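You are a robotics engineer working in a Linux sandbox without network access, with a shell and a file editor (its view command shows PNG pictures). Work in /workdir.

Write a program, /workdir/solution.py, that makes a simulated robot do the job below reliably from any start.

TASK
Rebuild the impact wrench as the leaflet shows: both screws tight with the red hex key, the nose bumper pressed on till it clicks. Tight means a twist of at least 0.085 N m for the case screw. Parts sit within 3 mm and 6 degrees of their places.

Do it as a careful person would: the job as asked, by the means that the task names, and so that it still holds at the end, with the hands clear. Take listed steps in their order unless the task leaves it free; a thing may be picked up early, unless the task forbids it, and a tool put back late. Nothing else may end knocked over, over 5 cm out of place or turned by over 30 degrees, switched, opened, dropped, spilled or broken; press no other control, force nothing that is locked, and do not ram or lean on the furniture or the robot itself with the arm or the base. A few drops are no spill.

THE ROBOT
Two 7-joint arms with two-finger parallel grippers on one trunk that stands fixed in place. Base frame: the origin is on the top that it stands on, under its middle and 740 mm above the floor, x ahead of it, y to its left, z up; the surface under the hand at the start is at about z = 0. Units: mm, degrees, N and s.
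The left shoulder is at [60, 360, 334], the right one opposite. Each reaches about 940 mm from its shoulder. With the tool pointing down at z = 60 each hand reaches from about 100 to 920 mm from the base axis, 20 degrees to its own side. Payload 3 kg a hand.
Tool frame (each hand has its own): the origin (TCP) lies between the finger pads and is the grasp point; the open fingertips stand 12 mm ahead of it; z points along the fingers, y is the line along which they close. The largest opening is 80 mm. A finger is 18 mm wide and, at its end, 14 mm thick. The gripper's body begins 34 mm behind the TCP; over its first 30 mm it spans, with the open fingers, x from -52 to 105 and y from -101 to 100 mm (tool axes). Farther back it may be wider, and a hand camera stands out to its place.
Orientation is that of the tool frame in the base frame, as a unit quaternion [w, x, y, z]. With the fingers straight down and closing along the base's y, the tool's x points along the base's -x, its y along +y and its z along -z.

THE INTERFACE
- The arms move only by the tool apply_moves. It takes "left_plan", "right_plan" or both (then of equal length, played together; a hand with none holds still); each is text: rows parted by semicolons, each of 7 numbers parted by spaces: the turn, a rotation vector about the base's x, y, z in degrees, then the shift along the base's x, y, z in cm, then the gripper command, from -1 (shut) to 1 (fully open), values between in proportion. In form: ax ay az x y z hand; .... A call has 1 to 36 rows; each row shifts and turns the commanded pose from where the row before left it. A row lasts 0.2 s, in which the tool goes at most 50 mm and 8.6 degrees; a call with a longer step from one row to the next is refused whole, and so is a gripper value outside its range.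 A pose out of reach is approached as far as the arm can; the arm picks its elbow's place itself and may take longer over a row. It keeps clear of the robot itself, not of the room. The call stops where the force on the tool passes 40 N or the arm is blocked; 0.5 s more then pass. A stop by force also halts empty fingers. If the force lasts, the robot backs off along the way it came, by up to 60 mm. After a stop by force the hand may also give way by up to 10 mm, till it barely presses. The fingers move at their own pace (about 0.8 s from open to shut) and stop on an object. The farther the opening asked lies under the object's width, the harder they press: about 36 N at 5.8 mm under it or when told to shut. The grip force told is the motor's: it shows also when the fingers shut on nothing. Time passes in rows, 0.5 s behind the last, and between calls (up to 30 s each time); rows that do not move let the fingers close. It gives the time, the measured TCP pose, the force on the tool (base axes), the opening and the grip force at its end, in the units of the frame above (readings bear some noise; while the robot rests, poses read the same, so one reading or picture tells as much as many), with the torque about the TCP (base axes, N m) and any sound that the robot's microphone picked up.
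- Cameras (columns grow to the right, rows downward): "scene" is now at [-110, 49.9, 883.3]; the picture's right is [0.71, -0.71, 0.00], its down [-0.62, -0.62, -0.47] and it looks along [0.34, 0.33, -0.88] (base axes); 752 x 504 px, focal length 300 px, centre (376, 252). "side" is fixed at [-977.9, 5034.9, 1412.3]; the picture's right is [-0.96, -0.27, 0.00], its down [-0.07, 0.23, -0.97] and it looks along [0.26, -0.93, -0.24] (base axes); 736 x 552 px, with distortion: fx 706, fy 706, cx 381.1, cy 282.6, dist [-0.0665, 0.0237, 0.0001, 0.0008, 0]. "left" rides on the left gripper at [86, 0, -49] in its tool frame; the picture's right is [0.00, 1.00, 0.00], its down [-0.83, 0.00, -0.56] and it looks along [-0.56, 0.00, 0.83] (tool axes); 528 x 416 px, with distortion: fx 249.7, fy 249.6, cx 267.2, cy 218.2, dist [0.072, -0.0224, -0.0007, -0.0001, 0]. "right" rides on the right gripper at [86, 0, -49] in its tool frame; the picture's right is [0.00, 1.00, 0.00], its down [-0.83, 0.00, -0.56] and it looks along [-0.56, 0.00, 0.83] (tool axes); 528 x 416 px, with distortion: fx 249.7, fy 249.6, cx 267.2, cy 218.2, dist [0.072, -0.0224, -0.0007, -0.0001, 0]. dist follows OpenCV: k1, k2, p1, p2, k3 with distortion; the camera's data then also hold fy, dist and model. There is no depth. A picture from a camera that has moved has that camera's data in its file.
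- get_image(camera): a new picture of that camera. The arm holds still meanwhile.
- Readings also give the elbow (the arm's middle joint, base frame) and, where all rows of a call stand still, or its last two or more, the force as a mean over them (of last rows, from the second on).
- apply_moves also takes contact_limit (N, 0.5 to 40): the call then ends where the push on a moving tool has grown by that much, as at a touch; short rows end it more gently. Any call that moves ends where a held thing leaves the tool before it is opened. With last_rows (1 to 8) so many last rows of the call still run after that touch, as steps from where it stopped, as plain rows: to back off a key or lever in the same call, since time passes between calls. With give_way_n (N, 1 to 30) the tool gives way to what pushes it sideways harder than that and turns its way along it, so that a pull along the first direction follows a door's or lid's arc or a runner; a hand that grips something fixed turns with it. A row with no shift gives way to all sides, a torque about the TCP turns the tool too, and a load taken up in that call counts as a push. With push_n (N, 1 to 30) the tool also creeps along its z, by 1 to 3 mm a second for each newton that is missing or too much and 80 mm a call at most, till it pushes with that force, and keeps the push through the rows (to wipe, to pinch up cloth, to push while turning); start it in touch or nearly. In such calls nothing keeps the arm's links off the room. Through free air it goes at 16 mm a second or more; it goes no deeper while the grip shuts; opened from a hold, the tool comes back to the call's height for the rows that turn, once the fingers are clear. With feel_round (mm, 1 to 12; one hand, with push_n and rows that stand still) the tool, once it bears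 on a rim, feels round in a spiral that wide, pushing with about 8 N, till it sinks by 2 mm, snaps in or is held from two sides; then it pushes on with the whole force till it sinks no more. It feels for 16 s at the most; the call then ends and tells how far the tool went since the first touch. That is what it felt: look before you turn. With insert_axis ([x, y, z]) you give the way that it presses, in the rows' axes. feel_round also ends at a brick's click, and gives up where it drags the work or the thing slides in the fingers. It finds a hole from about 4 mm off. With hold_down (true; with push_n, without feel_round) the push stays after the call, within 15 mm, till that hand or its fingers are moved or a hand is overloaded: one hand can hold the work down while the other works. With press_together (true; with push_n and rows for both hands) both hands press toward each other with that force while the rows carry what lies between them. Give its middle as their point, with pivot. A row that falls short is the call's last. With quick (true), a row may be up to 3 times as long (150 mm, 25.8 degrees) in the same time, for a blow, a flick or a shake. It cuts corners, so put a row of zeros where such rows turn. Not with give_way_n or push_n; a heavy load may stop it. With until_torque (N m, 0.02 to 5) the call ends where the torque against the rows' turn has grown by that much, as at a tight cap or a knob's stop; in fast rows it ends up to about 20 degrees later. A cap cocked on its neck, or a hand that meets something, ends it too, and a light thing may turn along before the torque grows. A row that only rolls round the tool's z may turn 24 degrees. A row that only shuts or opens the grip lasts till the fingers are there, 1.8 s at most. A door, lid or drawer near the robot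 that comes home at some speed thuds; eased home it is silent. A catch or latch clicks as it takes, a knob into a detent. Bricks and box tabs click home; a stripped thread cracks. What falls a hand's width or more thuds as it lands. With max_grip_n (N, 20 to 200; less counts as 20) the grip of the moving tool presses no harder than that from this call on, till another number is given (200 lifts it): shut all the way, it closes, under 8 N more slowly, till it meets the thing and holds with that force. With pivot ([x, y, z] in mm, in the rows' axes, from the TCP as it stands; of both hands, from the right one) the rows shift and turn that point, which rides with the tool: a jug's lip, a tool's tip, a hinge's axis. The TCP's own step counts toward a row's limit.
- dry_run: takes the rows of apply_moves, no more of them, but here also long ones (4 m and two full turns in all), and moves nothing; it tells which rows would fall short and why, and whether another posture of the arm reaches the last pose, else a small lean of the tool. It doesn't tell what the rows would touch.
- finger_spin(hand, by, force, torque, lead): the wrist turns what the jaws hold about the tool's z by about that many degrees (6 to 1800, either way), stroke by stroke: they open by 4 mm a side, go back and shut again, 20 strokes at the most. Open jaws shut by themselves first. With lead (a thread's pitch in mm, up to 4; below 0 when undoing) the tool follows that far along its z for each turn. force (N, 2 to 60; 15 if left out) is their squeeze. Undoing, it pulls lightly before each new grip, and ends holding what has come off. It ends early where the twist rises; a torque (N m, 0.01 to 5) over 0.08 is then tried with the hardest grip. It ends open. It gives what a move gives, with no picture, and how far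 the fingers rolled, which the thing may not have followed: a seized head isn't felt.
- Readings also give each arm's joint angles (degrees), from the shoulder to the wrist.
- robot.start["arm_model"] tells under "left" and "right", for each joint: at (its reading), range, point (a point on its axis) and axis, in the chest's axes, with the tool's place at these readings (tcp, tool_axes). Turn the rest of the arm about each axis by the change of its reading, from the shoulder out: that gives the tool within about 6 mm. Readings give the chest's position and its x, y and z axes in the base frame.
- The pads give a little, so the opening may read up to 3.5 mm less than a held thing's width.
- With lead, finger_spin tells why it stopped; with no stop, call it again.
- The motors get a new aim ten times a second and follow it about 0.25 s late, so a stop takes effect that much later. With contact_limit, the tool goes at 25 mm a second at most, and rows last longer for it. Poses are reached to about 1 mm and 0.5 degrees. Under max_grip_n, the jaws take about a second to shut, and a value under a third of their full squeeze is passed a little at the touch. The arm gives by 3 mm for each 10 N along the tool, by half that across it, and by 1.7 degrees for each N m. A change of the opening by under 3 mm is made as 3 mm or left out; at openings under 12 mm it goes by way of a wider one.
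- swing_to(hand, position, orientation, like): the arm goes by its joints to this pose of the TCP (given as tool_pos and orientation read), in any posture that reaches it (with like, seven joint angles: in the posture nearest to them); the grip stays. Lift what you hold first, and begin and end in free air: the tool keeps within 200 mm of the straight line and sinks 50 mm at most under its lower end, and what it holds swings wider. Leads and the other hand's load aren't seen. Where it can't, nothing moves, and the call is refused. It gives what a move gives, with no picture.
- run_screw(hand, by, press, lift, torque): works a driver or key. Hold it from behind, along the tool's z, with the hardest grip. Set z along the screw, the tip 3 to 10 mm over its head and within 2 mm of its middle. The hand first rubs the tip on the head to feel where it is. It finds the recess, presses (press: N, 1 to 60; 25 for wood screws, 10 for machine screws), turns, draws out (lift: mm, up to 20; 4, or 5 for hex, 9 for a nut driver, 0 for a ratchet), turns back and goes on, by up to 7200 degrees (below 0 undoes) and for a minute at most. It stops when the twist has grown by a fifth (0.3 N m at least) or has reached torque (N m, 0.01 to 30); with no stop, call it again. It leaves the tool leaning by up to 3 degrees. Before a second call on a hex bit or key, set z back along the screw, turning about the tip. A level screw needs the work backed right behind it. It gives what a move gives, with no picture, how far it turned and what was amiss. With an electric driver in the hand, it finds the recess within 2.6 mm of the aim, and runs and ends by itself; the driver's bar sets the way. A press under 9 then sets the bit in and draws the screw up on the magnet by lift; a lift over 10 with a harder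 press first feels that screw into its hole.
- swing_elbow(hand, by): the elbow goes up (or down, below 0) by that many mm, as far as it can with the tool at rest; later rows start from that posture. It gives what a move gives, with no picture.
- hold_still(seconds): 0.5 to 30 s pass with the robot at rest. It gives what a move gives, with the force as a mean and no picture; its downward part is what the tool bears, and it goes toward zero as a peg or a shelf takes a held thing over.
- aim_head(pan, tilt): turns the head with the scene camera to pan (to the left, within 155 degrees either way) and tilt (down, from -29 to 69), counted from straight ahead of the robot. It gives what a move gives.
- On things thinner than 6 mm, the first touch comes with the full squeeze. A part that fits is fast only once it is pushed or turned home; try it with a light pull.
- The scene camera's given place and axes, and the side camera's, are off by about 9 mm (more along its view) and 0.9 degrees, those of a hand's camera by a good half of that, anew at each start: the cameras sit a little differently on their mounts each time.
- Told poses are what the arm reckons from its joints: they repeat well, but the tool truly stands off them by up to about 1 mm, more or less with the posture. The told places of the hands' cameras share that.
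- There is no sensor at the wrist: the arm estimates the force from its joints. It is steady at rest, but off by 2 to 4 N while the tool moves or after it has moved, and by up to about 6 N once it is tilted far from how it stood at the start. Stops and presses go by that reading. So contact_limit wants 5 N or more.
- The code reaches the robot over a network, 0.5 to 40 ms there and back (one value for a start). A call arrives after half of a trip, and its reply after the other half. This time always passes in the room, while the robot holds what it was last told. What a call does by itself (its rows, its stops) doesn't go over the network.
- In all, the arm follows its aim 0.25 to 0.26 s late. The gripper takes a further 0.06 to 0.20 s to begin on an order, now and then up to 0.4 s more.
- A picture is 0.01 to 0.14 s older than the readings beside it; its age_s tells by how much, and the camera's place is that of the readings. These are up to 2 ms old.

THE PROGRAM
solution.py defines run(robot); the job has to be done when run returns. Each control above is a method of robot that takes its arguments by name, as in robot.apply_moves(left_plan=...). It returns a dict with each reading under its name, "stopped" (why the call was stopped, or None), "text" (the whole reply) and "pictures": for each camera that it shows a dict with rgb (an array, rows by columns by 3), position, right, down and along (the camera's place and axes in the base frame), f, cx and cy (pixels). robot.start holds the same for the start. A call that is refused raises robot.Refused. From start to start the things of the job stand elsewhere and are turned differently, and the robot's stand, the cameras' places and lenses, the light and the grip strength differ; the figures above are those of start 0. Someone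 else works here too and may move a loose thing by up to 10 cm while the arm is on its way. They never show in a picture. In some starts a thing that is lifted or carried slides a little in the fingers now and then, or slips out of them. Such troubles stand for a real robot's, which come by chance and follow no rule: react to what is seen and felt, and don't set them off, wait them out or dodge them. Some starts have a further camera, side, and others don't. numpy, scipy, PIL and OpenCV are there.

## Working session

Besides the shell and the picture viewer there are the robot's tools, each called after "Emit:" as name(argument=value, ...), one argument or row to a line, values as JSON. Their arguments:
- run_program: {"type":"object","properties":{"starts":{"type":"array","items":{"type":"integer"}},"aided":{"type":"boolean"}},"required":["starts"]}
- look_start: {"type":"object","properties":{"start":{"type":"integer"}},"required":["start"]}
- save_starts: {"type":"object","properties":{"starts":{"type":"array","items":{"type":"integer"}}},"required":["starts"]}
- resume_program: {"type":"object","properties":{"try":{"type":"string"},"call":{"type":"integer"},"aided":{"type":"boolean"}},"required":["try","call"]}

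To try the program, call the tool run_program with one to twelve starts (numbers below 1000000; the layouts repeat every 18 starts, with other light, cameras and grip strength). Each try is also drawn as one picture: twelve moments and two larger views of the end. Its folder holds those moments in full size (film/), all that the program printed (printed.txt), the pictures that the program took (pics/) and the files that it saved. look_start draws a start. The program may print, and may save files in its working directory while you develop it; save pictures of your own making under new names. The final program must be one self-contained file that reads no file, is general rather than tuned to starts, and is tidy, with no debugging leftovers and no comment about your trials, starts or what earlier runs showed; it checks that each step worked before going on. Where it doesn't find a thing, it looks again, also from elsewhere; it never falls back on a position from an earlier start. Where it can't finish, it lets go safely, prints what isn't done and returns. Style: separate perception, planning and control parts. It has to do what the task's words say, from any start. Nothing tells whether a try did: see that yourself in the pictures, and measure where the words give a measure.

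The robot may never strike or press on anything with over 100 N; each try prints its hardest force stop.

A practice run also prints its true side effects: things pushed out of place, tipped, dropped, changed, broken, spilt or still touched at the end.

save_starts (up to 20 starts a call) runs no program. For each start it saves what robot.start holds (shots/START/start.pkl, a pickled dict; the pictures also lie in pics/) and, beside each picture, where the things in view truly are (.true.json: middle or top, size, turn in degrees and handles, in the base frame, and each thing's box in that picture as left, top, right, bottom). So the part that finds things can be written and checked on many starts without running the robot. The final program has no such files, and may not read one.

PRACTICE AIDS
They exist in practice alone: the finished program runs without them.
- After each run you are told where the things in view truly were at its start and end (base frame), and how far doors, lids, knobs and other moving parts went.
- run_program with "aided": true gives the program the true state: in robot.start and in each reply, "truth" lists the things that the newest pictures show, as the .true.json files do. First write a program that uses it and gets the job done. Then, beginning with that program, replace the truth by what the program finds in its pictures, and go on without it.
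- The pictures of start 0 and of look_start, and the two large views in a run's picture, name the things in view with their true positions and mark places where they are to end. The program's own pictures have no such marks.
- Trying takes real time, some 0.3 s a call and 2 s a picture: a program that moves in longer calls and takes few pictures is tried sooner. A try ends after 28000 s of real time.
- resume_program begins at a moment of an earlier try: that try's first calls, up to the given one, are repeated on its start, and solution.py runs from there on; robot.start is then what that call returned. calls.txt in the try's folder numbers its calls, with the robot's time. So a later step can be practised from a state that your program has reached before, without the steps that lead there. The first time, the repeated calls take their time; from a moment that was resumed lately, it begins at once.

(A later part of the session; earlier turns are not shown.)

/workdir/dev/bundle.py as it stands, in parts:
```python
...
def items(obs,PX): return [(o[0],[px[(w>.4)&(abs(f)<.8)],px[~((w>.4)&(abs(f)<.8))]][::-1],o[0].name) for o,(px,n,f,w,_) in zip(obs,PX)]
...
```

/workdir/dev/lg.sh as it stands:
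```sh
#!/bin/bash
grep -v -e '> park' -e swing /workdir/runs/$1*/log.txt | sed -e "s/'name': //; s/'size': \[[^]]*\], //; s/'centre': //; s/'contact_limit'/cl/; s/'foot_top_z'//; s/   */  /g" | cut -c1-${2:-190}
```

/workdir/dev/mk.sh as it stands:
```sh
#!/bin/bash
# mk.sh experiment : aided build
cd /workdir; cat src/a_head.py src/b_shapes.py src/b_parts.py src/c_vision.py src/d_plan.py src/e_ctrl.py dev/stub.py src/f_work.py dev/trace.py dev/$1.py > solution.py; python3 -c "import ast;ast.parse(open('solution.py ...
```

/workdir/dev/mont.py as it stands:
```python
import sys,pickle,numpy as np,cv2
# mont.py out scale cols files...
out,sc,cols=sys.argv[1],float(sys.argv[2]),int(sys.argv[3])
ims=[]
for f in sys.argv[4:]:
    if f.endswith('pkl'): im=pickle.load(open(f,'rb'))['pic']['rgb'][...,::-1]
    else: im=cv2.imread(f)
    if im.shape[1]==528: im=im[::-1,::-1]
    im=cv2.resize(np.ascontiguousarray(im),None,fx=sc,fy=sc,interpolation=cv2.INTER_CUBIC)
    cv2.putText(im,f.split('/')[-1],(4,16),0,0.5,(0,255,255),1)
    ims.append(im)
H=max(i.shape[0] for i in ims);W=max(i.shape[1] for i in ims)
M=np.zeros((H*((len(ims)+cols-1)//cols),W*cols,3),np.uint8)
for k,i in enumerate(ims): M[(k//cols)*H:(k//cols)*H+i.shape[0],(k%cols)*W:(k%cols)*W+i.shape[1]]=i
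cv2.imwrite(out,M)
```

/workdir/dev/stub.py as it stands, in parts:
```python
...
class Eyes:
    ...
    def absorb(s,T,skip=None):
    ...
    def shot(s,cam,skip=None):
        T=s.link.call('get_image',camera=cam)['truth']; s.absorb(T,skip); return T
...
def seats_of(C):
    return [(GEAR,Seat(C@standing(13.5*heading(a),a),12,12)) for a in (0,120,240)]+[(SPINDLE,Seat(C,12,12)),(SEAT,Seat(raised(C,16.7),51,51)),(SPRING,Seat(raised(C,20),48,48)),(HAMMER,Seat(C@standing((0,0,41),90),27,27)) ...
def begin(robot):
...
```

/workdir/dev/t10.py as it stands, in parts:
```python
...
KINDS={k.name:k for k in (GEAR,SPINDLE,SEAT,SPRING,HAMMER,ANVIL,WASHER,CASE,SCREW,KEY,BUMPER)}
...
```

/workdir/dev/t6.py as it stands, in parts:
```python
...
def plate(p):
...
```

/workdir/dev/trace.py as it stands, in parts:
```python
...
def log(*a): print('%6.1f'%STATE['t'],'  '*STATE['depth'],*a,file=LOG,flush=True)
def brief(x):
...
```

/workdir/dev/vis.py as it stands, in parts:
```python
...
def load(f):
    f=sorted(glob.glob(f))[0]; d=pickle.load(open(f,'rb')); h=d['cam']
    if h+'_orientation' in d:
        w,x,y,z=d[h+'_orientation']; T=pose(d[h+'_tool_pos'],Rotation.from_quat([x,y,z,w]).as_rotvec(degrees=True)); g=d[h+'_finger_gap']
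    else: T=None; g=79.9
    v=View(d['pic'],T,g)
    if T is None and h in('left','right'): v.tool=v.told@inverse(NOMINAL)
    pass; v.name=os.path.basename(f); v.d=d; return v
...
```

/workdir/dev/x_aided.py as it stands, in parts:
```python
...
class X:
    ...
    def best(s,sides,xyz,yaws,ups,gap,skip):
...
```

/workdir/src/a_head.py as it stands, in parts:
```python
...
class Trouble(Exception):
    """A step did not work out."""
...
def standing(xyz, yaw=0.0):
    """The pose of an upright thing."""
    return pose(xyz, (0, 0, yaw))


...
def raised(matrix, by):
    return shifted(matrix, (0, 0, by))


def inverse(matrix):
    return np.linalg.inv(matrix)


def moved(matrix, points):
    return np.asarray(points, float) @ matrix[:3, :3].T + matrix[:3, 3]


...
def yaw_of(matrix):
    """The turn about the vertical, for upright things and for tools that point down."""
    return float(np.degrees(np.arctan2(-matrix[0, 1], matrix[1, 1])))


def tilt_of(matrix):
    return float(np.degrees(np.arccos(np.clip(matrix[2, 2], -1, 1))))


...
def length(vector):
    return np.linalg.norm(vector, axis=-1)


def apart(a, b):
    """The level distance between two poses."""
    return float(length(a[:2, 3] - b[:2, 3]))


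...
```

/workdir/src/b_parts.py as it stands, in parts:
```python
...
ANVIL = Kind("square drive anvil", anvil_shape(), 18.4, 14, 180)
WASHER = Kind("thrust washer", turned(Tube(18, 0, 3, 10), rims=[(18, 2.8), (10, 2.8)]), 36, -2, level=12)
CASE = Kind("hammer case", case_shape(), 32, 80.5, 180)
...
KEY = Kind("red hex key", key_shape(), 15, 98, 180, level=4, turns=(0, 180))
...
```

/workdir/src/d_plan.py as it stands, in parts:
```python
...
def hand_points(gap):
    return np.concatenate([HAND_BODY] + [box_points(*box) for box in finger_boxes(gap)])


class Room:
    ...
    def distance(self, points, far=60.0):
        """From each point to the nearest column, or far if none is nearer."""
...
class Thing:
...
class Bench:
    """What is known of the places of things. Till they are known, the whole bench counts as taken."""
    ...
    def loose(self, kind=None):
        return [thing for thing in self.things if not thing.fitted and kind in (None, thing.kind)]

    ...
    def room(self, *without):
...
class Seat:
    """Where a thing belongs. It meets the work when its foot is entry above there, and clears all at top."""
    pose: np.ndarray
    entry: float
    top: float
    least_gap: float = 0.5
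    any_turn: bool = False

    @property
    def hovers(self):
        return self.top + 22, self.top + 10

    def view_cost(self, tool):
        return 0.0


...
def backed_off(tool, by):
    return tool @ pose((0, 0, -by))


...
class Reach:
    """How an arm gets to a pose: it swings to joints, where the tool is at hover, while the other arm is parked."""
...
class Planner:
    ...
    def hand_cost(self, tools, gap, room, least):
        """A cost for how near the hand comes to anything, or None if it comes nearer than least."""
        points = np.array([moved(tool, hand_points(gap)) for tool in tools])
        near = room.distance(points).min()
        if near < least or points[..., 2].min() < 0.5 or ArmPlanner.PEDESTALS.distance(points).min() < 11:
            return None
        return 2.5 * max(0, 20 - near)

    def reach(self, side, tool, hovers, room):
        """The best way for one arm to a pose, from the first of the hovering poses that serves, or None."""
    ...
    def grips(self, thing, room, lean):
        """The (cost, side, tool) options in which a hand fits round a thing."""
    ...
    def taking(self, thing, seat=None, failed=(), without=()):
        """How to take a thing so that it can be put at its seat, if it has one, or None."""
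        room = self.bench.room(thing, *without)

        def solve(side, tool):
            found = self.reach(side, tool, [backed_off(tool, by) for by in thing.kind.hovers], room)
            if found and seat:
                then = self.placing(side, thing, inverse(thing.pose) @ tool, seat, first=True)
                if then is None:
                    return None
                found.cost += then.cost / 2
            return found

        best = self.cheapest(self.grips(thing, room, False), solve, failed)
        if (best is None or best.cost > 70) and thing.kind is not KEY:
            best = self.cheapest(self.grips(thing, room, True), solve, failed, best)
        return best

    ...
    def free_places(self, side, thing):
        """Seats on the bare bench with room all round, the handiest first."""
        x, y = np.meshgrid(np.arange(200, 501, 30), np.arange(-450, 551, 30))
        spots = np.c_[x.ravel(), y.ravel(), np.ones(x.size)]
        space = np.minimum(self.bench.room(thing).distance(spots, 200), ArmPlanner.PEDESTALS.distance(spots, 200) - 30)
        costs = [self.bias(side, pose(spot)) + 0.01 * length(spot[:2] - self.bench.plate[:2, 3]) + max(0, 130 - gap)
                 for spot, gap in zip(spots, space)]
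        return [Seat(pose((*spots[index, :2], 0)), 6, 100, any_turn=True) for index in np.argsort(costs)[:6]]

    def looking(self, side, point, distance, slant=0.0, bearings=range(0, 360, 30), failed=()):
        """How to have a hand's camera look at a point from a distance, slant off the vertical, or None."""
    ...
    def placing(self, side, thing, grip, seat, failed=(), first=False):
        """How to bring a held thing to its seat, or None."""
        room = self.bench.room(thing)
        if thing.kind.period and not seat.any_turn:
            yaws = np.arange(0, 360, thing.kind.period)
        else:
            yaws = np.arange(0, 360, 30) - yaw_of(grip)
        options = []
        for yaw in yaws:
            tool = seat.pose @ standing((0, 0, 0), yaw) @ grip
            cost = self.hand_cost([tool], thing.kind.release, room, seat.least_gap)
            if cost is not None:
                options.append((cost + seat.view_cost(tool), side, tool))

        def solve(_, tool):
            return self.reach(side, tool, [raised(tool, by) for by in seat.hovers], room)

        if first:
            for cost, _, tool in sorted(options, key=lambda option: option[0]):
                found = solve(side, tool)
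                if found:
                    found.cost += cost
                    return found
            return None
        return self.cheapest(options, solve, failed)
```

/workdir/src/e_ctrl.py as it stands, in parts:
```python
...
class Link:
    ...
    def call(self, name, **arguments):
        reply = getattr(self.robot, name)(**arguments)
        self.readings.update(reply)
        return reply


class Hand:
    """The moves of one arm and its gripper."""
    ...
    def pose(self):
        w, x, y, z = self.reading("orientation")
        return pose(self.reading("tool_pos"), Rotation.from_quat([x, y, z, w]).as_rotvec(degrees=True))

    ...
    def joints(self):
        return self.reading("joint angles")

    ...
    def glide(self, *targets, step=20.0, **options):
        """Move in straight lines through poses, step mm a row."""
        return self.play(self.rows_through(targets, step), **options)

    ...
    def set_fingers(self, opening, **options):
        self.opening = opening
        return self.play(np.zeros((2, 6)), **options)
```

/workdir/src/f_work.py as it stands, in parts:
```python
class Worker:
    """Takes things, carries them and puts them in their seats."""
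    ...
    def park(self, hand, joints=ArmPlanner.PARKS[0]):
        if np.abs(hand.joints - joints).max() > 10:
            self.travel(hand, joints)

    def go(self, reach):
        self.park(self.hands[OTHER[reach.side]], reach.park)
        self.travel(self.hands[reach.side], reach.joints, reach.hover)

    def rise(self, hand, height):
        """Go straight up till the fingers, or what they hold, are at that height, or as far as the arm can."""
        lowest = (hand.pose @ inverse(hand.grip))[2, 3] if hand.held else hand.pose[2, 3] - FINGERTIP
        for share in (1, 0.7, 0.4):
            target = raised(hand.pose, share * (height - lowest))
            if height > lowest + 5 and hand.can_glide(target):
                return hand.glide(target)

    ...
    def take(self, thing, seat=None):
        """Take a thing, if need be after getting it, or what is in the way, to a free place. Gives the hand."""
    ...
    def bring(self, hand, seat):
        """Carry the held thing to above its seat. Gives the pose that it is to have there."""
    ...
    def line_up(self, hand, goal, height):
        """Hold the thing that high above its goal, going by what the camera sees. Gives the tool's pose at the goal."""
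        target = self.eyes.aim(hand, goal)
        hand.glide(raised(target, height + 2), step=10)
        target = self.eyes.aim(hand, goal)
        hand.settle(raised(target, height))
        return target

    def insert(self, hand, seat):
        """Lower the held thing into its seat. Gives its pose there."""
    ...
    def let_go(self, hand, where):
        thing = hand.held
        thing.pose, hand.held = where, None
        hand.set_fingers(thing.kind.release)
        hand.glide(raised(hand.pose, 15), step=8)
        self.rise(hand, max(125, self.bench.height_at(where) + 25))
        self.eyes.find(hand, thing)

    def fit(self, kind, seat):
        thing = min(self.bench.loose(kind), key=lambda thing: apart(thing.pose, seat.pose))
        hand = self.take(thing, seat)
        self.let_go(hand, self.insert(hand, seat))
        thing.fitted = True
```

View /workdir/m.png

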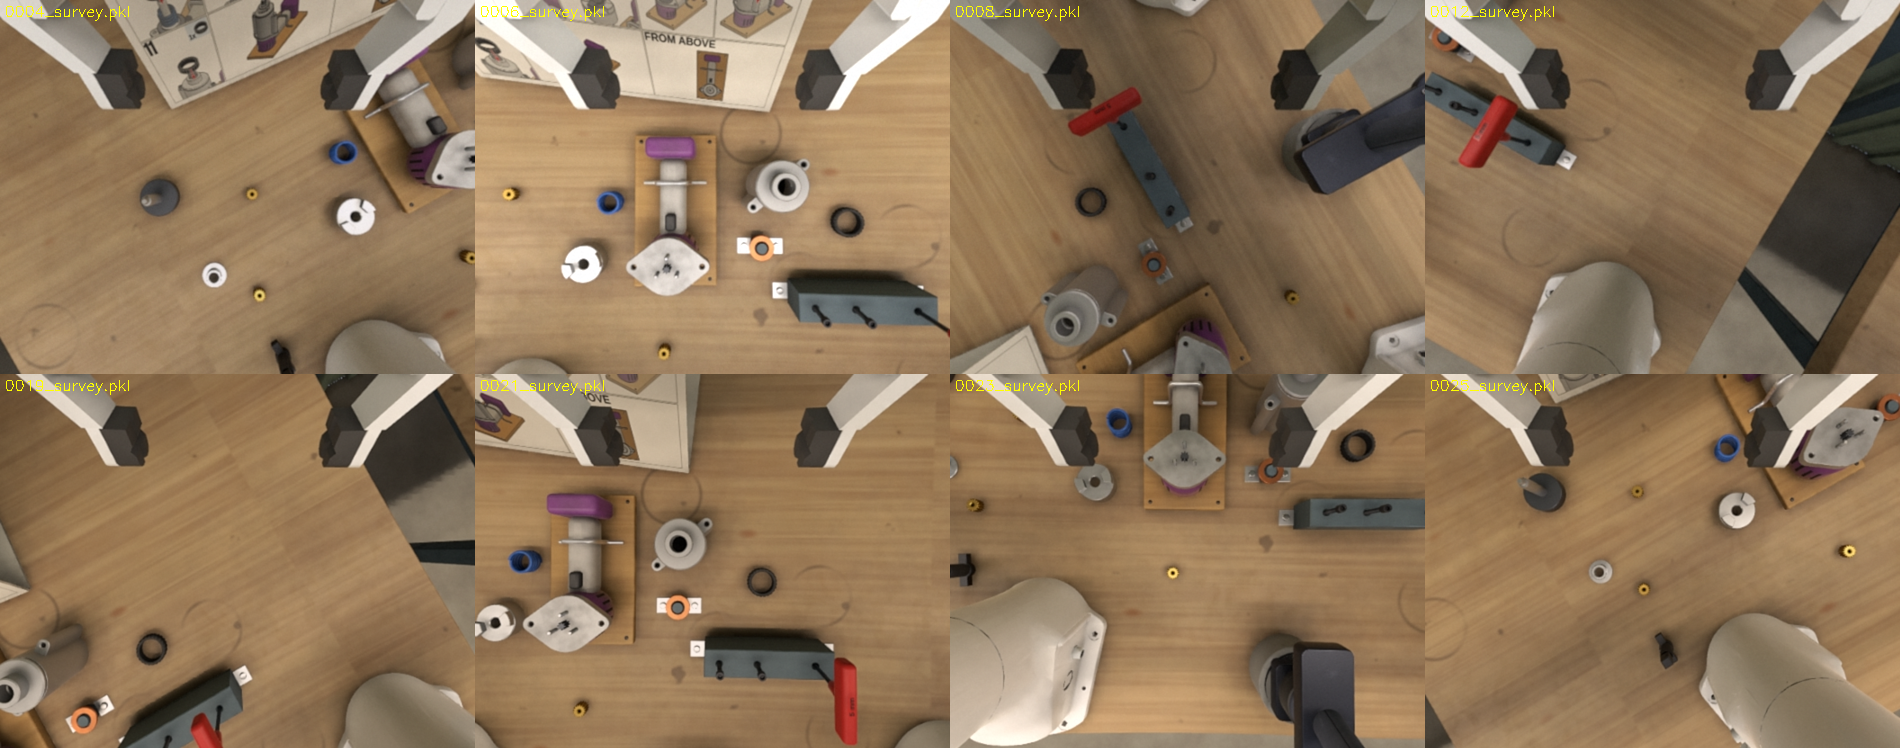

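```bash
cd /workdir; df -h . | tail -1; du -sh runs; python3 - <<'E'
import re
p='src/d_plan.py'; s=open(p).read()
s=s.replace('''    """Where a thing belongs. It meets the work when its foot is entry above there, and clears all at top."""
    pose: np.ndarray
    entry: float
    top: float
    least_gap: float = 0.5
    any_turn: bool = False
''','''    """Where a thing belongs. It meets the work when its foot is entry above there, and clears all at top."""
    pose: np.ndarray
    entry: float
    top: float
    period: float = 0       # the turn after which the thing fits again; 0 if it fits at any turn
''')
s=s.replace('''        if thing.kind.period and not seat.any_turn:
            yaws = np.arange(0, 360, thing.kind.period)
        else:
            yaws = np.arange(0, 360, 30) - yaw_of(grip)
''','''        yaws = np.arange(0, 360, seat.period) if seat.period else np.arange(0, 360, 30) - yaw_of(grip)
''')
s=s.replace("room, seat.least_gap)","room, 0.5)").replace("6, 100, any_turn=True)","6, 100)")
open(p,'w').write(s)
p='dev/stub.py'; s=open(p).read()
s=s.replace("90),27,27)","90),27,27,180)").replace("90),8,8)","90),8,8,180)").replace("90),110,110)","90),110,110,180)").replace("raised(C,79),12,31","raised(C,78),13,32")
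open(p,'w').write(s)
E
cat > dev/e15.py <<'E'
VIEWS=[('left',400,400),('left',390,100),('left',190,-60),('left',270,-330),('right',400,-280),('right',380,-20),('right',180,150),('right',280,400)]
def run(robot):
    w=Worker(robot); w.eyes.absorb(robot.start['truth']); known=w.bench; w.bench=w.planner.bench=Bench()
    STATE['extra']=lambda:dict(things=[(t.kind.name,t.pose.copy(),t.fitted) for t in known.things],held={s:(h.held.kind.name,h.grip.copy()) for s,h in w.hands.items() if h.held},plate=known.plate)
    for side,x,y in VIEWS:
        r=w.planner.looking(side,(x,y,0),340)
        w.go(r); STATE['tag']='survey'; w.eyes.shot(side)
    w.bench=w.planner.bench=known; log([brief(t) for t in w.bench.things])
    try: job(w)
    except Trouble as e:
        print('TROUBLE',e)
        for s in w.hands: w.eyes.shot(s)
        w.eyes.shot('scene')
_play=Hand.play
def play(self,rows,**k):
    r=_play(self,rows,**k)
    if self.held and self.gap<self.held.kind.width-5: log('DROP',r['text']); raise KeyboardInterrupt
    return r
Hand.play=play
def job(w):
  try:
    S=seats_of(w.bench.plate)
    for k,seat in S[:12]: w.fit(k,seat)
    key=w.bench.loose(KEY)[0]; h=None
    for k,seat in S[10:12]:
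        head=Seat(raised(seat.pose,72),0,39)
        if h and not w.planner.placing(h.side,key,h.grip,head,first=True):
            w.let_go(h,w.insert(h,Seat(home,42,75,360))); h=None
        if h is None:
            h=w.take(key,head); home=key.pose
        goal=w.bring(h,head)
        for i in range(6):
            w.line_up(h,goal,4)
            r=w.link.call('run_screw',hand=h.side,by=4000,press=10,lift=5,torque=0.13)
            w.eyes.shot(h.side,key); log([(t['foot_top_z'],t['yaw'],t['tilt']) for t in w.link.readings['truth'] if 'screw' in t['name'] or 'key' in t['name']])
            h.glide(raised(h.pose,12),step=4)
            if r['stopped']: break
        w.rise(h,200)
    w.let_go(h,w.insert(h,Seat(home,42,75,360)))
    k,seat=S[12]; t=w.bench.loose(k)[0]; h=w.take(t,seat); goal=w.bring(h,seat); T=w.line_up(h,goal,seat.entry+3)
    h.glide(raised(T,-3),step=1.5,contact_limit=6)
    for f in (16,22,28):
        r=h.play(np.zeros((8,6)),push_n=f)
        if r.get('heard'): break
    w.let_go(h,goal)
    for h in w.hands.values(): w.park(h)
  except KeyboardInterrupt:
    for s,h in w.hands.items():
        if h.held:
            print('DROP',h.held.kind.name); h.held=None; w.eyes.shot(s); w.link.call('hold_still',seconds=2); h.set_fingers(80); w.rise(h,200); w.eyes.shot(s)
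    raise Trouble('drop')
E
bash dev/mk.sh e15
```

```text
/dev/vda        252G  2.0G   80G   3% /
508M	runs
```

Emit:
run_program(
  starts=[28,33],
  aided=true,
)

```text
start 28: the program ran to its end; ended at 290 s after 260 calls; force stops 0; side effects: wrench washer is still touched; picture: runs/022_start28/film.png
truly, at the start (base frame, mm): planet gear middle [143.0, 2.0, 5.0], turned -152.0 degrees; planet gear middle [345.0, -228.0, 5.0], turned 105.0 degrees; planet gear middle [192.0, -134.0, 5.0], turned -89.0 degrees; ring gear spindle middle [113.0, 147.0, 34.0], turned 54.0 degrees; spring seat middle [214.0, -33.0, 6.0], turned -40.0 degrees; hammer spring middle [306.0, 66.0, 11.0], turned -152.0 degrees; striking hammer middle [435.0, -234.0, 13.0], turned -138.0 degrees; square drive anvil middle [302.0, 139.0, 25.0], turned 22.0 degrees; thrust washer middle [290.0, -225.0, 14.0], turned -90.0 degrees; hammer case middle [401.0, 25.0, 46.0], turned -169.0 degrees; nose bumper middle [444.0, -373.0, 6.0], turned 79.0 degrees; leaflet middle [648.0, -82.0, 133.0], turned -81.0 degrees; red hex key middle [225.0, -410.0, 62.0], turned 0.0 degrees
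truly, at the end (base frame, mm): ring gear spindle middle [285.0, -100.0, 104.0], turned 9.0 degrees; spring seat middle [285.0, -100.0, 92.0], turned -70.0 degrees; striking hammer middle [285.0, -100.0, 125.0], turned -89.0 degrees; thrust washer middle [290.0, -224.0, 121.0], turned -90.0 degrees; hammer case middle [401.0, 25.0, 46.0], turned -169.0 degrees; case screw middle [225.0, -285.0, 40.0], turned -90.0 degrees; case screw middle [225.0, -335.0, 40.0], turned -90.0 degrees; nose bumper middle [444.0, -373.0, 6.0], turned 79.0 degrees; red hex key middle [225.0, -410.0, 62.0], turned 0.0 degrees; leaflet middle [648.0, -82.0, 133.0], turned -81.0 degrees
TROUBLE could not bring the thrust washer to its place

start 33: the program ran to its end; ended at 292 s after 257 calls; force stops 0; side effects: none; picture: runs/022_start33/film.png
truly, at the start (base frame, mm): planet gear middle [164.0, 170.0, 5.0], turned 9.0 degrees; planet gear middle [527.0, -54.0, 5.0], turned 62.0 degrees; planet gear middle [286.0, 190.0, 5.0], turned -177.0 degrees; ring gear spindle middle [193.0, -236.0, 35.0], turned -10.0 degrees; spring seat middle [513.0, 134.0, 6.0], turned 171.0 degrees; hammer spring middle [195.0, 57.0, 11.0], turned -115.0 degrees; striking hammer middle [366.0, 66.0, 13.0], turned -76.0 degrees; square drive anvil middle [447.0, 50.0, 25.0], turned -8.0 degrees; thrust washer middle [290.0, -225.0, 14.0], turned -90.0 degrees; hammer case middle [155.0, -111.0, 46.0], turned 70.0 degrees; case screw middle [225.0, -285.0, 40.0], turned -90.0 degrees; case screw middle [225.0, -335.0, 40.0], turned -90.0 degrees; nose bumper middle [352.0, -245.0, 6.0], turned -119.0 degrees; leaflet middle [660.0, -168.0, 133.0], turned -90.0 degrees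; red hex key middle [225.0, -410.0, 62.0], turned 0.0 degrees
truly, at the end (base frame, mm): planet gear middle [279.0, -111.0, 75.0], turned -50.0 degrees; planet gear middle [278.0, -88.0, 75.0], turned 108.0 degrees; ring gear spindle middle [285.0, -100.0, 104.0], turned 95.0 degrees; spring seat middle [285.0, -100.0, 92.0], turned 81.0 degrees; hammer spring middle [286.0, -101.0, 100.0], turned -176.0 degrees; striking hammer middle [285.0, -100.0, 125.0], turned -90.0 degrees; square drive anvil middle [285.0, -100.0, 155.0], turned -90.0 degrees; thrust washer middle [272.0, -267.0, 3.0], turned -36.0 degrees; hammer case middle [155.0, -111.0, 46.0], turned 70.0 degrees; case screw middle [225.0, -285.0, 40.0], turned -90.0 degrees; case screw middle [225.0, -335.0, 40.0], turned -90.0 degrees; nose bumper middle [352.0, -245.0, 6.0], turned -119.0 degrees; red hex key middle [225.0, -410.0, 62.0], turned 0.0 degrees; leaflet middle [660.0, -168.0, 133.0], turned -90.0 degrees
DROP thrust washer
TROUBLE drop
```

```bash
cd /workdir; bash dev/lg.sh 022_start28 200 | tail -42; echo ------; bash dev/lg.sh 022_start33 250 | tail -42; grep -h MOVED runs/022*/log.txt | cut -c1-200
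```

```text
 255.8  > insert right seat<285.0 -100.0 131.0 y90.0 t0.0>
 255.8  > bring right seat<285.0 -100.0 131.0 y90.0 t0.0>
 258.5  < bring <285.0 -100.0 131.0 y90.0 t0.0>
 258.5  > aim right <285.0 -100.0 131.0 y90.0 t0.0>
 258.5  truth {'square drive anvil', [284.0, -100.0, 186.0], 'yaw': 90.0, 'tilt': 0, : [161.0, 210.0]} off [-0.9  0.2 -0.1]
 258.5  < aim <285.2 -99.6 156.9 y44.8 t0.1>
 259.5  #230 apply r <284.5 -99.7 170.1 y44.8 t0.1> F [ 1.2 -0.7  0.9] gap 18.9  
 259.5  > aim right <285.0 -100.0 131.0 y90.0 t0.0>
 259.5  truth {'square drive anvil', [284.0, -100.0, 169.0], 'yaw': 90.0, 'tilt': 0, : [144.0, 193.0]} off [-0.3  0.1 -0.2]
 259.5  < aim <285.2 -99.6 156.9 y44.8 t0.1>
 260.2  #232 apply r <285.6 -100.0 167.3 y44.8 t0.1> F [-0.4 -1.1  2.6] gap 18.9  
 260.9  #233 apply r <285.9 -98.8 168.0 y44.8 t0.1> F [ 0.4 -1.1  0.7] gap 18.9  
 263.6  #234 apply r <285.2 -99.7 156.4 y44.8 t0.0> F [-3.1  0.3  3.6] gap 18.9 {cl: 6}  stopped in row 10 (right hand): TOUCH
 263.6  < insert <285.0 -100.0 131.0 y90.0 t0.0>
 263.6  > let_go right <285.0 -100.0 131.0 y90.0 t0.0>
 265.3  #235 apply r <285.2 -99.6 156.3 y44.8 t0.6> F [-1.1  0.2  3.5] gap 25.9  
 266.2  #236 apply r <284.3 -100.3 171.3 y44.8 t0.6> F [-1.1  1.  0.7] gap 25.9  
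 267.3  #238 apply r <284.5 -99.8 217.1 y44.8 t0.4> F [ 0.4 -0.4  0.8] gap 25.9  
 267.3  > find right anvil<285.0 -100.0 131.0 y90.0 t0.0>
 267.3  truth {'square drive anvil', [285.0, -100.0, 155.0], 'yaw': 90.0, 'tilt': 0, : [131.0, 180.0]}
 267.3  > fit thrust washer seat<285.0 -100.0 140.5 y-0.0 t0.0>
 267.3  > take washer<290.0 -225.0 12.0 y-0.0 t0.0> seat<285.0 -100.0 140.5 y-0.0 t0.0>
 267.3  > grasp washer<290.0 -225.0 12.0 y-0.0 t0.0> Reach(left <290.0 -225.0 22.0 y-135.0 t0.0> hover110 c70 q[ 87.  30. -20. 109.  15.  43. -76.])
 282.5  #247 apply l <290.2 -225.1 131.5 y-135.0 t0.3> F [0.4 1.5 4.4] gap 52.4  
 282.5  > find left washer<290.0 -225.0 12.0 y-0.0 t0.0>
 282.5  truth {'thrust washer', [290.0, -225.0, 14.0], 'yaw': -90.0, 'tilt': 0, : [12.0, 15.0]}
 283.8  #249 apply l <289.6 -224.6 62.3 y-135.0 t0.3> F [0.7 0.4 2.8] gap 52.4  
 283.8  > find left washer<290.0 -225.0 12.0 y-0.0 t0.0>
 283.8  truth {'thrust washer', [290.0, -225.0, 14.0], 'yaw': -90.0, 'tilt': 0, : [12.0, 15.0]}
 286.2  #252 apply l <290.1 -224.8 22.5 y-135.0 t0.3> F [-0.5 -1.7  2.3] gap 52.4 {cl: 8}  
 287.5  #253 apply l <289.6 -224.9 22.0 y-135.0 t0.1> F [ 1.4 -1.  1.3] gap 34.8  
 287.5  > in_hand left
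 287.5  truth {'thrust washer', [290.0, -225.0, 14.0], 'yaw': -90.0, 'tilt': 0, : [12.0, 15.0]}
 288.4  #255 apply l <289.4 -225.1 36.8 y-135.0 t0.1> F [ 0.2 -1.4  0.4] gap 34.8  
 289.9  #257 apply l <289.6 -224.4 129.3 y-135.0 t0.1> F [-1.2  0.8  0.2] gap 34.8  
 289.9  < grasp True
 289.9  < take left
 289.9  > insert left seat<285.0 -100.0 140.5 y-0.0 t0.0>
 289.9  > bring left seat<285.0 -100.0 140.5 y-0.0 t0.0>
 289.9  !! bring Trouble('could not bring the thrust washer to its place')
 289.9  !! insert Trouble('could not bring the thrust washer to its place')
 289.9  !! fit Trouble('could not bring the thrust washer to its place')
------
 268.3  #236 apply l <284.6 -99.3 217.0 y120.8 t0.5> F [2.5 1.6 0.6] gap 26.6  
 268.3  > find left anvil<285.0 -100.0 131.0 y-90.0 t0.0>
 268.3  truth {'square drive anvil', [285.0, -100.0, 155.0], 'yaw': -90.0, 'tilt': 0, : [131.0, 180.0]}
 268.3  > fit thrust washer seat<285.0 -100.0 140.5 y-0.0 t0.0>
 268.3  > take washer<290.0 -225.0 12.0 y-0.0 t0.0> seat<285.0 -100.0 140.5 y-0.0 t0.0>
 268.3  > grasp washer<290.0 -225.0 12.0 y-0.0 t0.0> Reach(left <296.3 -228.7 24.4 y150.0 t20.0> hover110 c83 q[  61.  44.  3.  82.  10.  72. -151.])
 279.7  #240 apply l <329.1 -247.8 127.8 y150.0 t20.0> F [2.2 0.8 0.9] gap 51.5  
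 279.7  > find left washer<290.0 -225.0 12.0 y-0.0 t0.0>
 279.7  truth {'thrust washer', [290.0, -225.0, 14.0], 'yaw': -90.0, 'tilt': 0, : [12.0, 15.0]}
 281.1  #242 apply l <308.0 -234.7 61.9 y150.0 t20.0> F [ 2.9 -0.9  1.2] gap 51.5  
 281.1  > find left washer<290.0 -225.0 12.0 y-0.0 t0.0>
 281.1  truth {'thrust washer', [290.0, -225.0, 14.0], 'yaw': -90.0, 'tilt': 0, : [12.0, 15.0]}
 283.3  #245 apply l <296.2 -228.6 24.3 y150.0 t20.2> F [1.7 0.4 0.9] gap 51.5 {cl: 8}  
 284.4  #246 apply l <296.1 -228.6 24.3 y150.0 t20.2> F [1.8 0.5 0.9] gap 34.6  
 284.4  > in_hand left
 284.4  truth {'thrust washer', [290.0, -225.0, 14.0], 'yaw': -90.0, 'tilt': 0, : [12.0, 15.0]}
 285.3  #248 apply l <296.5 -228.2 38.3 y150.0 t20.2> F [-0.4  1.1  0.5] gap 0.0  stopped in row 2 (left hand): the held thing left the tool
 285.3  DROP time: 285.3
left_tool_pos: [296.5, -228.2, 38.3]
left_orientation: [-0.048, 0.951, -0.254, -0.169]
left_contact_force: [-0.4, 1.1, 0.5]
left_wrist_torque: [-0.08, -0.05, 0.03]
left_finger_gap: 0.0
left_finger_force: 20.7
left_joint angles: [60.7, 47.6, 5.6, 90.2, 8.3, 59.4, -150.2]
left_elbow: [194.0, 104.0, 487.0]
right_tool_pos: [127.2, -900.8, 411.4]
right_orientation: [0.148, 0.164, 0.97, 0.1]
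right_contact_force: [0.8, -0.9, -1.0]
right_wrist_torque: [0.1, 0.09, -0.01]
right_finger_gap: 24.3
right_finger_force: 0.1
right_joint angles: [10.1, -21.2, -89.5, 105.0, -1.2, 80.0, -59.0]
right_elbow: [-37.1, -461.1, 628.9]
left joints allow a turn about the tool's z of: [90.0, -290.0]
chest position: [0.1, -0.0, 334.1]
chest axes: [[1.0, 0.0, 0.0], [0.0, 1.0, 0.0], [0.0, 0.0, 1.0]]
head pan, tilt: [-6.6, 62.6]
stopped in row 2 (left hand): the held thing left the tool; the commanded pose is now the measured one
 285.3  MOVED washer<290.0 -225.0 12.0 y-0.0 t0.0> {'thrust washer', [272.0, -267.0, 3.0], 'yaw': -37.0, 'tilt': 5, : [-1.0, 7.0]}
 289.4  #251 apply l <296.4 -228.4 38.7 y150.0 t20.2> F [0.  1.1 0.5] gap 80.0  
 291.8  #253 apply l <296.3 -227.9 212.2 y150.1 t20.1> F [-0.5 -0.2 -0.5] gap 80.0  
 285.3  MOVED washer<290.0 -225.0 12.0 y-0.0 t0.0> {'name': 'thrust washer', 'centre': [272.0, -267.0, 3.0], 'size': [36.0, 36.0, 3.0], 'yaw': -37.0, 'tilt': 5, 'foot_top_z': [-1.0, 7.0]}
```

```bash
cd /workdir; ls runs/022_start33/*.pkl | tail -7; python3 dev/mont.py m.png 1.0 3 $(ls runs/022_start33/*.pkl | tail -8 | head -5) runs/022_start28/0254*.pkl
```

```text
runs/022_start33/0243_find_washer.pkl
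runs/022_start33/0247_in_hand_washer.pkl
runs/022_start33/0249_survey.pkl
runs/022_start33/0254_survey.pkl
runs/022_start33/0255_survey.pkl
runs/022_start33/0256_survey.pkl
runs/022_start33/0257_survey.pkl
```

View /workdir/m.png

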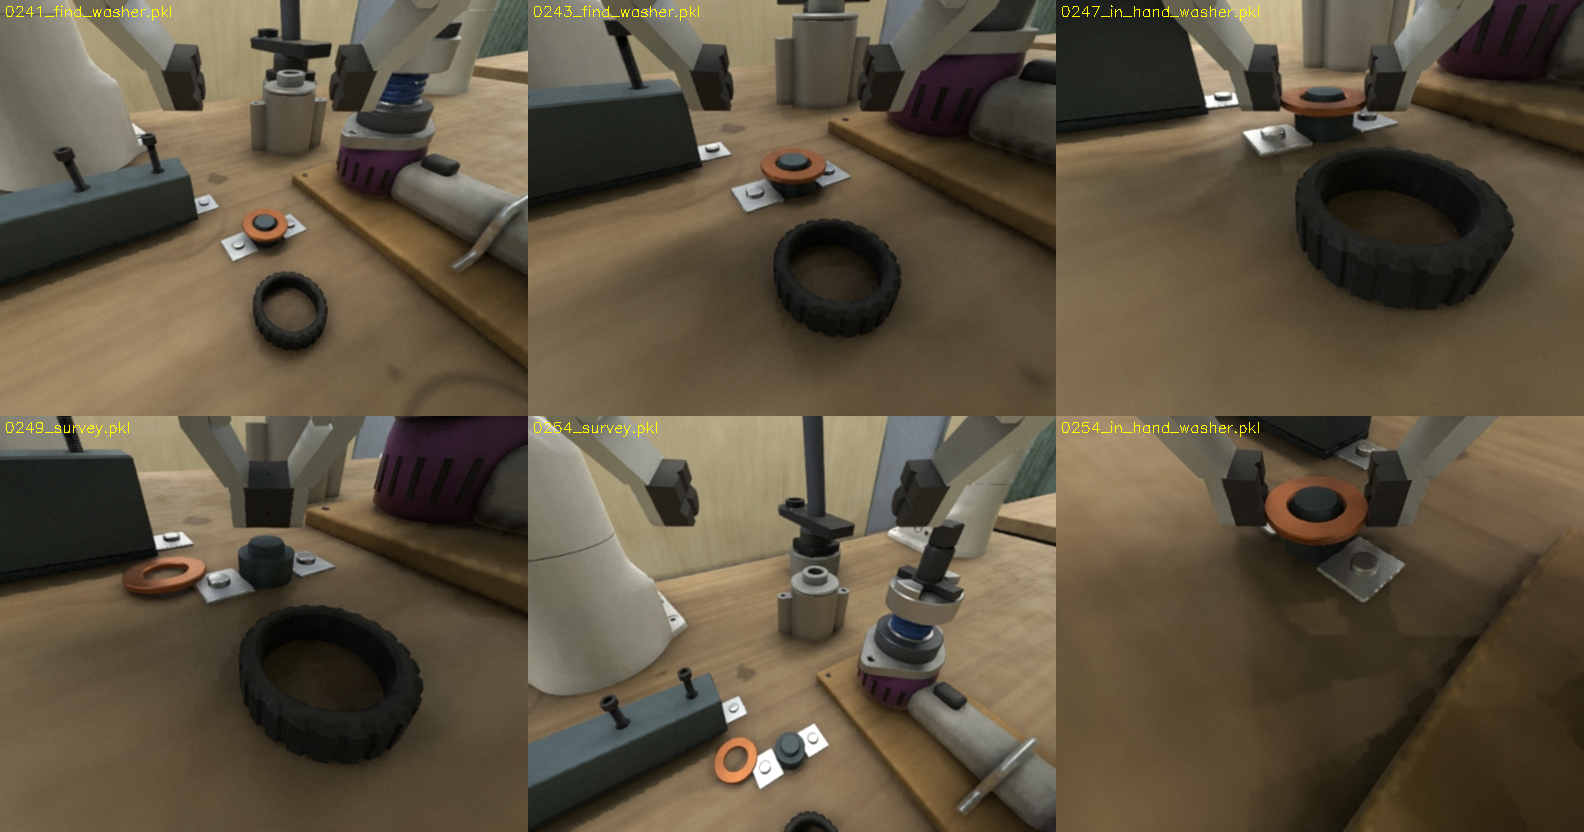

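```bash
cd /workdir; cat dev/t10.py; cat > dev/off.py <<'E'
# offline harness: a Worker from a logged picture
import pickle,glob,json,time,os,sys
for f in ('src/a_head.py','src/b_shapes.py','src/b_parts.py','src/c_vision.py','src/d_plan.py','src/e_ctrl.py','dev/stub.py','src/f_work.py'): exec(open('/workdir/'+f).read())
np.set_printoptions(precision=1,suppress=True,linewidth=170)
def log(*a): pass
def brief(x): return '<%.1f %.1f %.1f y%.1f t%.1f>'%(*x[:3,3],yaw_of(x),min(tilt_of(x),180-tilt_of(x))) if isinstance(x,np.ndarray) else x and 'Reach(%s %s hover%.0f c%.0f q%s)'%(x.side,brief(x.tool),length(x.hover[:3,3]-x.tool[:3,3]),x.cost,x.joints.round())
def worker(f):
    d=pickle.load(open(sorted(glob.glob(f))[0],'rb'))
    class R: start=d
    w=Worker(R); w.eyes.absorb(d['truth']); b=w.bench; b.things=[Thing(KINDS[n],p,f) for n,p,f in d['things']]; b.plate=d['plate']; b.rack=b.plate@pose((-60,-310,-70))
    for s,(n,g) in d['held'].items():
        h=w.hands[s]; h.grip=g; h.held=min(b.loose(KINDS[n]),key=lambda t:apart(t.pose,h.pose))
    return w
E
cat > dev/t16.py <<'E'
exec(open('/workdir/dev/off.py').read())
w=worker('/workdir/runs/022_start33/0237*'); P=w.planner; t=w.bench.loose(WASHER)[0]; seat=seats_of(w.bench.plate)[8][1]; room=w.bench.room(t)
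print([ (t.kind.name,brief(t.pose)) for t in w.bench.things])
for cost,side,tool in P.grips(t,room,False):
    r=P.reach(side,tool,[backed_off(tool,by) for by in t.kind.hovers],room)
    print(round(cost),side,brief(tool),brief(r),'->',r and brief(P.placing(side,t,inverse(t.pose)@tool,seat)))
E
python3 dev/t16.py
```

```text
import pickle,time,json,glob,sys
for f in ('a_head','b_shapes','b_parts','d_plan'): exec(open('/workdir/src/%s.py'%f).read())
np.set_printoptions(precision=0,suppress=True,linewidth=150)
KINDS={k.name:k for k in (GEAR,SPINDLE,SEAT,SPRING,HAMMER,ANVIL,WASHER,CASE,SCREW,KEY,BUMPER)}
def truth(s):
    al={}
    for f in glob.glob(f'/workdir/shots/{s}/pics/*.true.json'):
        for t in json.load(open(f))['things']: al[(t['name'],tuple(t['centre']))]=t
    return list(al.values())
class H:
    def __init__(s,d,h): s.kinematics=Kinematics(d['arm_model'][h],d['chest position']); s.planner=ArmPlanner(s.kinematics); s.joints=ArmPlanner.PARKS[0]; s.held=None
def bench_of(T):
    b=Bench()
    for t in T:
        if t['name']=='leaflet': b.leaflet=standing((*t['centre'][:2],0),t['yaw']+90)@pose((-96.5,0,0))
        elif t['name'] in KINDS: b.things.append(Thing(KINDS[t['name']],standing((*t['centre'][:2],t['foot_top_z'][0]),t['yaw'])))
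    f=[(t.pose[1,3]+{WASHER:125,KEY:310}[t.kind]) for t in b.things if t.kind in (WASHER,KEY)][0]
    b.plate=pose((285,f,70)); b.rack=pose((225,f-310,0)); return b
if __name__=='__main__':
  for s in map(int,sys.argv[1:]):
    d=pickle.load(open('/workdir/shots/%d/start.pkl'%s,'rb')); b=bench_of(truth(s)); P=Planner({h:H(d,h) for h in OTHER},b); C=b.plate
    seats=[(GEAR,Seat(C@standing(13.5*heading(a),a),12,12)) for a in (0,120,240)]+[(SPINDLE,Seat(C,12,12)),(SEAT,Seat(raised(C,16.7),51,51)),(SPRING,Seat(raised(C,20),48,48)),(HAMMER,Seat(C@standing((0,0,41),90),27,27)),(ANVIL,Seat(C@standing((0,0,61),90),8,8)),(WASHER,Seat(raised(C,70.5),40,40)),(CASE,Seat(C@standing((0,0,0),90),110,110)),(SCREW,Seat(C@pose((0,41,0)),57,110)),(SCREW,Seat(C@pose((0,-41,0)),57,110)),(KEY,None),(BUMPER,Seat(raised(C,79),12,31))]
    o=[];t0=time.time()
    for k,seat in seats:
        if not b.loose(k): continue
        th=b.loose(k)[0]; r=P.taking(th,seat); lean='/%.0f'%(180-tilt_of(r.tool)) if r and tilt_of(r.tool)<179 else ''
        if r is None: r=P.taking(th); lean=' FETCH %.0f'%(180-tilt_of(r.tool)) if r else ''
        if r is None: o.append('BLOCKER %s'%getattr(getattr(P.blocker(th,()),'kind',None),'name',None))
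        o.append('%s %s'%(k.name.split()[-1],'%s%.0f%s'%(r.side[0],r.cost,lean) if r else 'NONE %s'%th.pose[:2,3]))
        if seat: th.pose=seat.pose; th.fitted=True
    print(s,round(time.time()-t0),' | '.join(o),flush=True)
[('planet gear', '<279.0 -112.0 70.0 y-0.0 t0.0>'), ('planet gear', '<299.0 -100.0 70.0 y-0.0 t0.0>'), ('planet gear', '<278.0 -88.0 70.0 y-0.0 t0.0>'), ('ring gear spindle', '<286.0 -100.0 70.0 y-0.0 t0.0>'), ('spring seat', '<286.0 -100.0 87.0 y-0.0 t0.0>'), ('hammer spring', '<286.0 -101.0 90.0 y-0.0 t0.0>'), ('striking hammer', '<285.0 -100.0 111.0 y-90.0 t0.0>'), ('square drive anvil', '<285.0 -100.0 131.0 y-90.0 t0.0>'), ('thrust washer', '<290.0 -225.0 12.0 y-0.0 t0.0>'), ('hammer case', '<155.0 -111.0 0.0 y70.0 t0.0>'), ('case screw', '<225.0 -285.0 4.0 y-0.0 t0.0>'), ('case screw', '<225.0 -335.0 4.0 y-0.0 t0.0>'), ('red hex key', '<225.0 -410.0 4.0 y-0.0 t0.0>'), ('nose bumper', '<352.0 -245.0 0.0 y-0.0 t0.0>')]
41 left <290.0 -225.0 22.0 y75.0 t0.0> None -> None
47 right <290.0 -225.0 22.0 y75.0 t0.0> Reach(right <290.0 -225.0 22.0 y75.0 t0.0> hover110 c55 q[ 88. -75. -85. 173. -83.  76.   5.]) -> Reach(right <285.0 -100.0 150.5 y30.0 t0.0> hover62 c70 q[ 51. -25.  -2. 164.  -1.  41.  20.])
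42 left <290.0 -225.0 22.0 y90.0 t0.0> Reach(left <290.0 -225.0 22.0 y90.0 t0.0> hover110 c42 q[  76.   29.   -8.  110.    5.   42. -205.]) -> Reach(left <285.0 -100.0 150.5 y150.0 t0.0> hover62 c53 q[  48.    4.   16.  133.   -1.   43. -145.])
49 right <290.0 -225.0 22.0 y90.0 t0.0> Reach(right <290.0 -225.0 22.0 y90.0 t0.0> hover110 c55 q[ 88. -75. -85. 173. -83.  76. -10.]) -> Reach(right <285.0 -100.0 150.5 y30.0 t0.0> hover62 c70 q[ 51. -25.  -2. 164.  -1.  41.  20.])
28 left <290.0 -225.0 22.0 y105.0 t0.0> Reach(left <290.0 -225.0 22.0 y105.0 t0.0> hover110 c25 q[  82.   30.  -14.  110.   10.   42. -193.]) -> Reach(left <285.0 -100.0 150.5 y150.0 t0.0> hover62 c53 q[  48.    4.   16.  133.   -1.   43. -145.])
35 right <290.0 -225.0 22.0 y105.0 t0.0> Reach(right <290.0 -225.0 22.0 y105.0 t0.0> hover110 c55 q[ 88. -75. -85. 173. -83.  76. -25.]) -> Reach(right <285.0 -100.0 150.5 y30.0 t0.0> hover62 c70 q[ 51. -25.  -2. 164.  -1.  41.  20.])
35 left <290.0 -225.0 22.0 y-135.0 t0.0> Reach(left <290.0 -225.0 22.0 y-135.0 t0.0> hover110 c27 q[ 87.  30. -20. 109.  15.  43. -76.]) -> Reach(left <285.0 -100.0 150.5 y150.0 t0.0> hover62 c53 q[  48.    4.   16.  133.   -1.   43. -145.])
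42 right <290.0 -225.0 22.0 y-135.0 t0.0> Reach(right <290.0 -225.0 22.0 y-135.0 t0.0> hover110 c55 q[  88.  -75.  -85.  173.  -83.   76. -145.]) -> Reach(right <285.0 -100.0 150.5 y180.0 t0.0> hover62 c70 q[  51.  -25.   -2.  164.   -1.   41. -130.])
61 left <288.0 -228.5 22.0 y60.0 t0.0> Reach(left <288.0 -228.5 22.0 y60.0 t0.0> hover110 c44 q[ 94.  32. -26. 109.  20.  44. 116.]) -> Reach(left <288.5 -102.0 150.5 y150.0 t0.0> hover62 c53 q[  47.    4.   17.  133.   -2.   43. -145.])
67 right <288.0 -228.5 22.0 y60.0 t0.0> Reach(right <288.0 -228.5 22.0 y60.0 t0.0> hover65 c64 q[  89.   24.  -72.  156. -124.  -27.   86.]) -> Reach(right <289.0 -100.0 150.5 y180.0 t0.0> hover62 c69 q[  51.  -24.   -3.  164.   -2.   41. -130.])
61 left <289.0 -228.9 22.0 y75.0 t0.0> None -> None
67 right <289.0 -228.9 22.0 y75.0 t0.0> Reach(right <289.0 -228.9 22.0 y75.0 t0.0> hover110 c64 q[  96.   10.  -72.  150. -159.  -28.  110.]) -> Reach(right <289.0 -100.0 150.5 y-180.0 t0.0> hover62 c69 q[  51.  -24.   -3.  164.   -2.   41. -130.])
57 left <291.0 -228.9 22.0 y105.0 t0.0> Reach(left <291.0 -228.9 22.0 y105.0 t0.0> hover110 c24 q[  82.   30.  -14.  109.   10.   42. -193.]) -> Reach(left <288.5 -102.0 150.5 y150.0 t0.0> hover62 c53 q[  47.    4.   17.  133.   -2.   43. -145.])
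63 right <291.0 -228.9 22.0 y105.0 t0.0> Reach(right <291.0 -228.9 22.0 y105.0 t0.0> hover110 c58 q[ 87. -89. -88. 173. -88.  89. -25.]) -> Reach(right <289.0 -100.0 150.5 y180.0 t0.0> hover62 c69 q[  51.  -24.   -3.  164.   -2.   41. -130.])
62 left <292.8 -222.2 22.0 y-135.0 t0.0> Reach(left <292.8 -222.2 22.0 y-135.0 t0.0> hover110 c29 q[ 87.  30. -19. 110.  14.  42. -76.]) -> Reach(left <288.5 -102.0 150.5 y150.0 t0.0> hover62 c53 q[  47.    4.   17.  133.   -2.   43. -145.])
68 right <292.8 -222.2 22.0 y-135.0 t0.0> Reach(right <292.8 -222.2 22.0 y-135.0 t0.0> hover110 c54 q[  85.  -56.  -78.  173.  -74.   58. -148.]) -> Reach(right <289.0 -100.0 150.5 y180.0 t0.0> hover62 c69 q[  51.  -24.   -3.  164.   -2.   41. -130.])
```

```bash
cd /workdir; cat > dev/t17.py <<'E'
exec(open('/workdir/dev/off.py').read())
w=worker('/workdir/runs/022_start28/0254*'); P=w.planner; h=w.hands['left']; t=h.held; seat=seats_of(w.bench.plate)[8][1]; room=w.bench.room(t)
print(h.kinematics.range.T, brief(h.grip), [(t.kind.name[-5:],brief(t.pose)) for t in w.bench.things if t.fitted])
for yaw in np.arange(0,360,30)-yaw_of(h.grip):
    tool=seat.pose@standing((0,0,0),yaw)@h.grip; pts=moved(tool,hand_points(t.kind.release))
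    print(brief(tool),P.hand_cost([tool],t.kind.release,room,.5),room.distance(pts).min().round(2),brief(P.reach('left',tool,[raised(tool,b) for b in seat.hovers],room)))
E
python3 dev/t17.py
```

```text
[[-164.  -99. -164.    6. -164.  -33. -209.]
 [ 164.   99.  164.  174.  164.  179.  119.]] <-0.4 0.1 10.0 y-135.0 t0.1> [(' gear', '<278.0 -112.0 70.0 y-0.0 t0.0>'), (' gear', '<278.0 -89.0 70.0 y-0.0 t0.0>'), (' gear', '<299.0 -100.0 70.0 y-0.0 t0.0>'), ('indle', '<286.0 -99.0 70.0 y-0.0 t0.0>'), (' seat', '<285.0 -99.0 87.0 y-0.0 t0.0>'), ('pring', '<285.0 -99.0 90.0 y-0.0 t0.0>'), ('ammer', '<285.0 -100.0 111.0 y-89.0 t0.0>'), ('anvil', '<285.0 -100.0 131.0 y90.0 t0.0>')]
<285.2 -100.4 150.5 y0.0 t0.1> None 0.47 Reach(left <285.2 -100.4 150.5 y0.0 t0.1> hover62 c10 q[ 47.   4.  17. 133.  -2.  43.  65.])
<285.4 -100.2 150.5 y30.0 t0.1> None 0.49 Reach(left <285.4 -100.2 150.5 y30.0 t0.1> hover62 c12 q[ 46.   4.  18. 133.  -2.  43.  95.])
<285.4 -100.0 150.5 y60.0 t0.1> None 0.23 Reach(left <285.4 -100.0 150.5 y60.0 t0.1> hover62 c24 q[141.  17. -78. 133.  24.  46. 107.])
<285.4 -99.8 150.5 y90.0 t0.1> None 0.18 Reach(left <285.4 -99.8 150.5 y90.0 t0.1> hover62 c19 q[  -6.   10.   70.  133.  -14.   44. -196.])
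<285.2 -99.6 150.5 y120.0 t0.1> None 0.2 Reach(left <285.2 -99.6 150.5 y120.0 t0.1> hover62 c8 q[  47.    4.   17.  134.   -2.   43. -175.])
<285.0 -99.6 150.5 y150.0 t0.1> None 0.47 Reach(left <285.0 -99.6 150.5 y150.0 t0.1> hover62 c6 q[  48.    4.   16.  134.   -2.   43. -145.])
<284.8 -99.6 150.5 y-180.0 t0.1> None 0.47 Reach(left <284.8 -99.6 150.5 y-180.0 t0.1> hover62 c5 q[  49.    4.   15.  134.   -1.   43. -115.])
<284.6 -99.8 150.5 y-150.0 t0.1> None 0.49 Reach(left <284.6 -99.8 150.5 y-150.0 t0.1> hover62 c5 q[ 50.   4.  14. 134.  -1.  43. -85.])
<284.6 -100.0 150.5 y-120.0 t0.1> None 0.23 Reach(left <284.6 -100.0 150.5 y-120.0 t0.1> hover62 c5 q[ 51.   4.  13. 133.  -1.  43. -55.])
<284.6 -100.2 150.5 y-90.0 t0.1> None 0.18 Reach(left <284.6 -100.2 150.5 y-90.0 t0.1> hover62 c5 q[ 51.   4.  14. 133.  -1.  43. -25.])
<284.8 -100.4 150.5 y-60.0 t0.1> None 0.2 Reach(left <284.8 -100.4 150.5 y-60.0 t0.1> hover62 c7 q[ 50.   4.  14. 133.  -1.  43.   5.])
<285.0 -100.4 150.5 y-30.0 t0.1> None 0.47 Reach(left <285.0 -100.4 150.5 y-30.0 t0.1> hover62 c9 q[ 48.   4.  16. 133.  -1.  43.  35.])
```

```bash
cd /workdir; python3 - <<'E'
p='src/d_plan.py'; s=open(p).read()
s=s.replace("room, 0.5)","room, 0.3 if first else -2)")
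s=s.replace("if (best is None or best.cost > 70) and thing.kind is not KEY:","if (best is None or best.cost > 70) and not thing.kind.level:")
open(p,'w').write(s)
p='src/b_parts.py'; s=open(p).read()
s=s.replace("36, -2, level=12","36, -3.5, level=12")
open(p,'w').write(s)
p='dev/stub.py'; s=open(p).read()
s=s.replace("raised(C,70.5),40,40","raised(C,72),39,39")
open(p,'w').write(s)
E
bash dev/mk.sh e15
```

```text
(no output)
```

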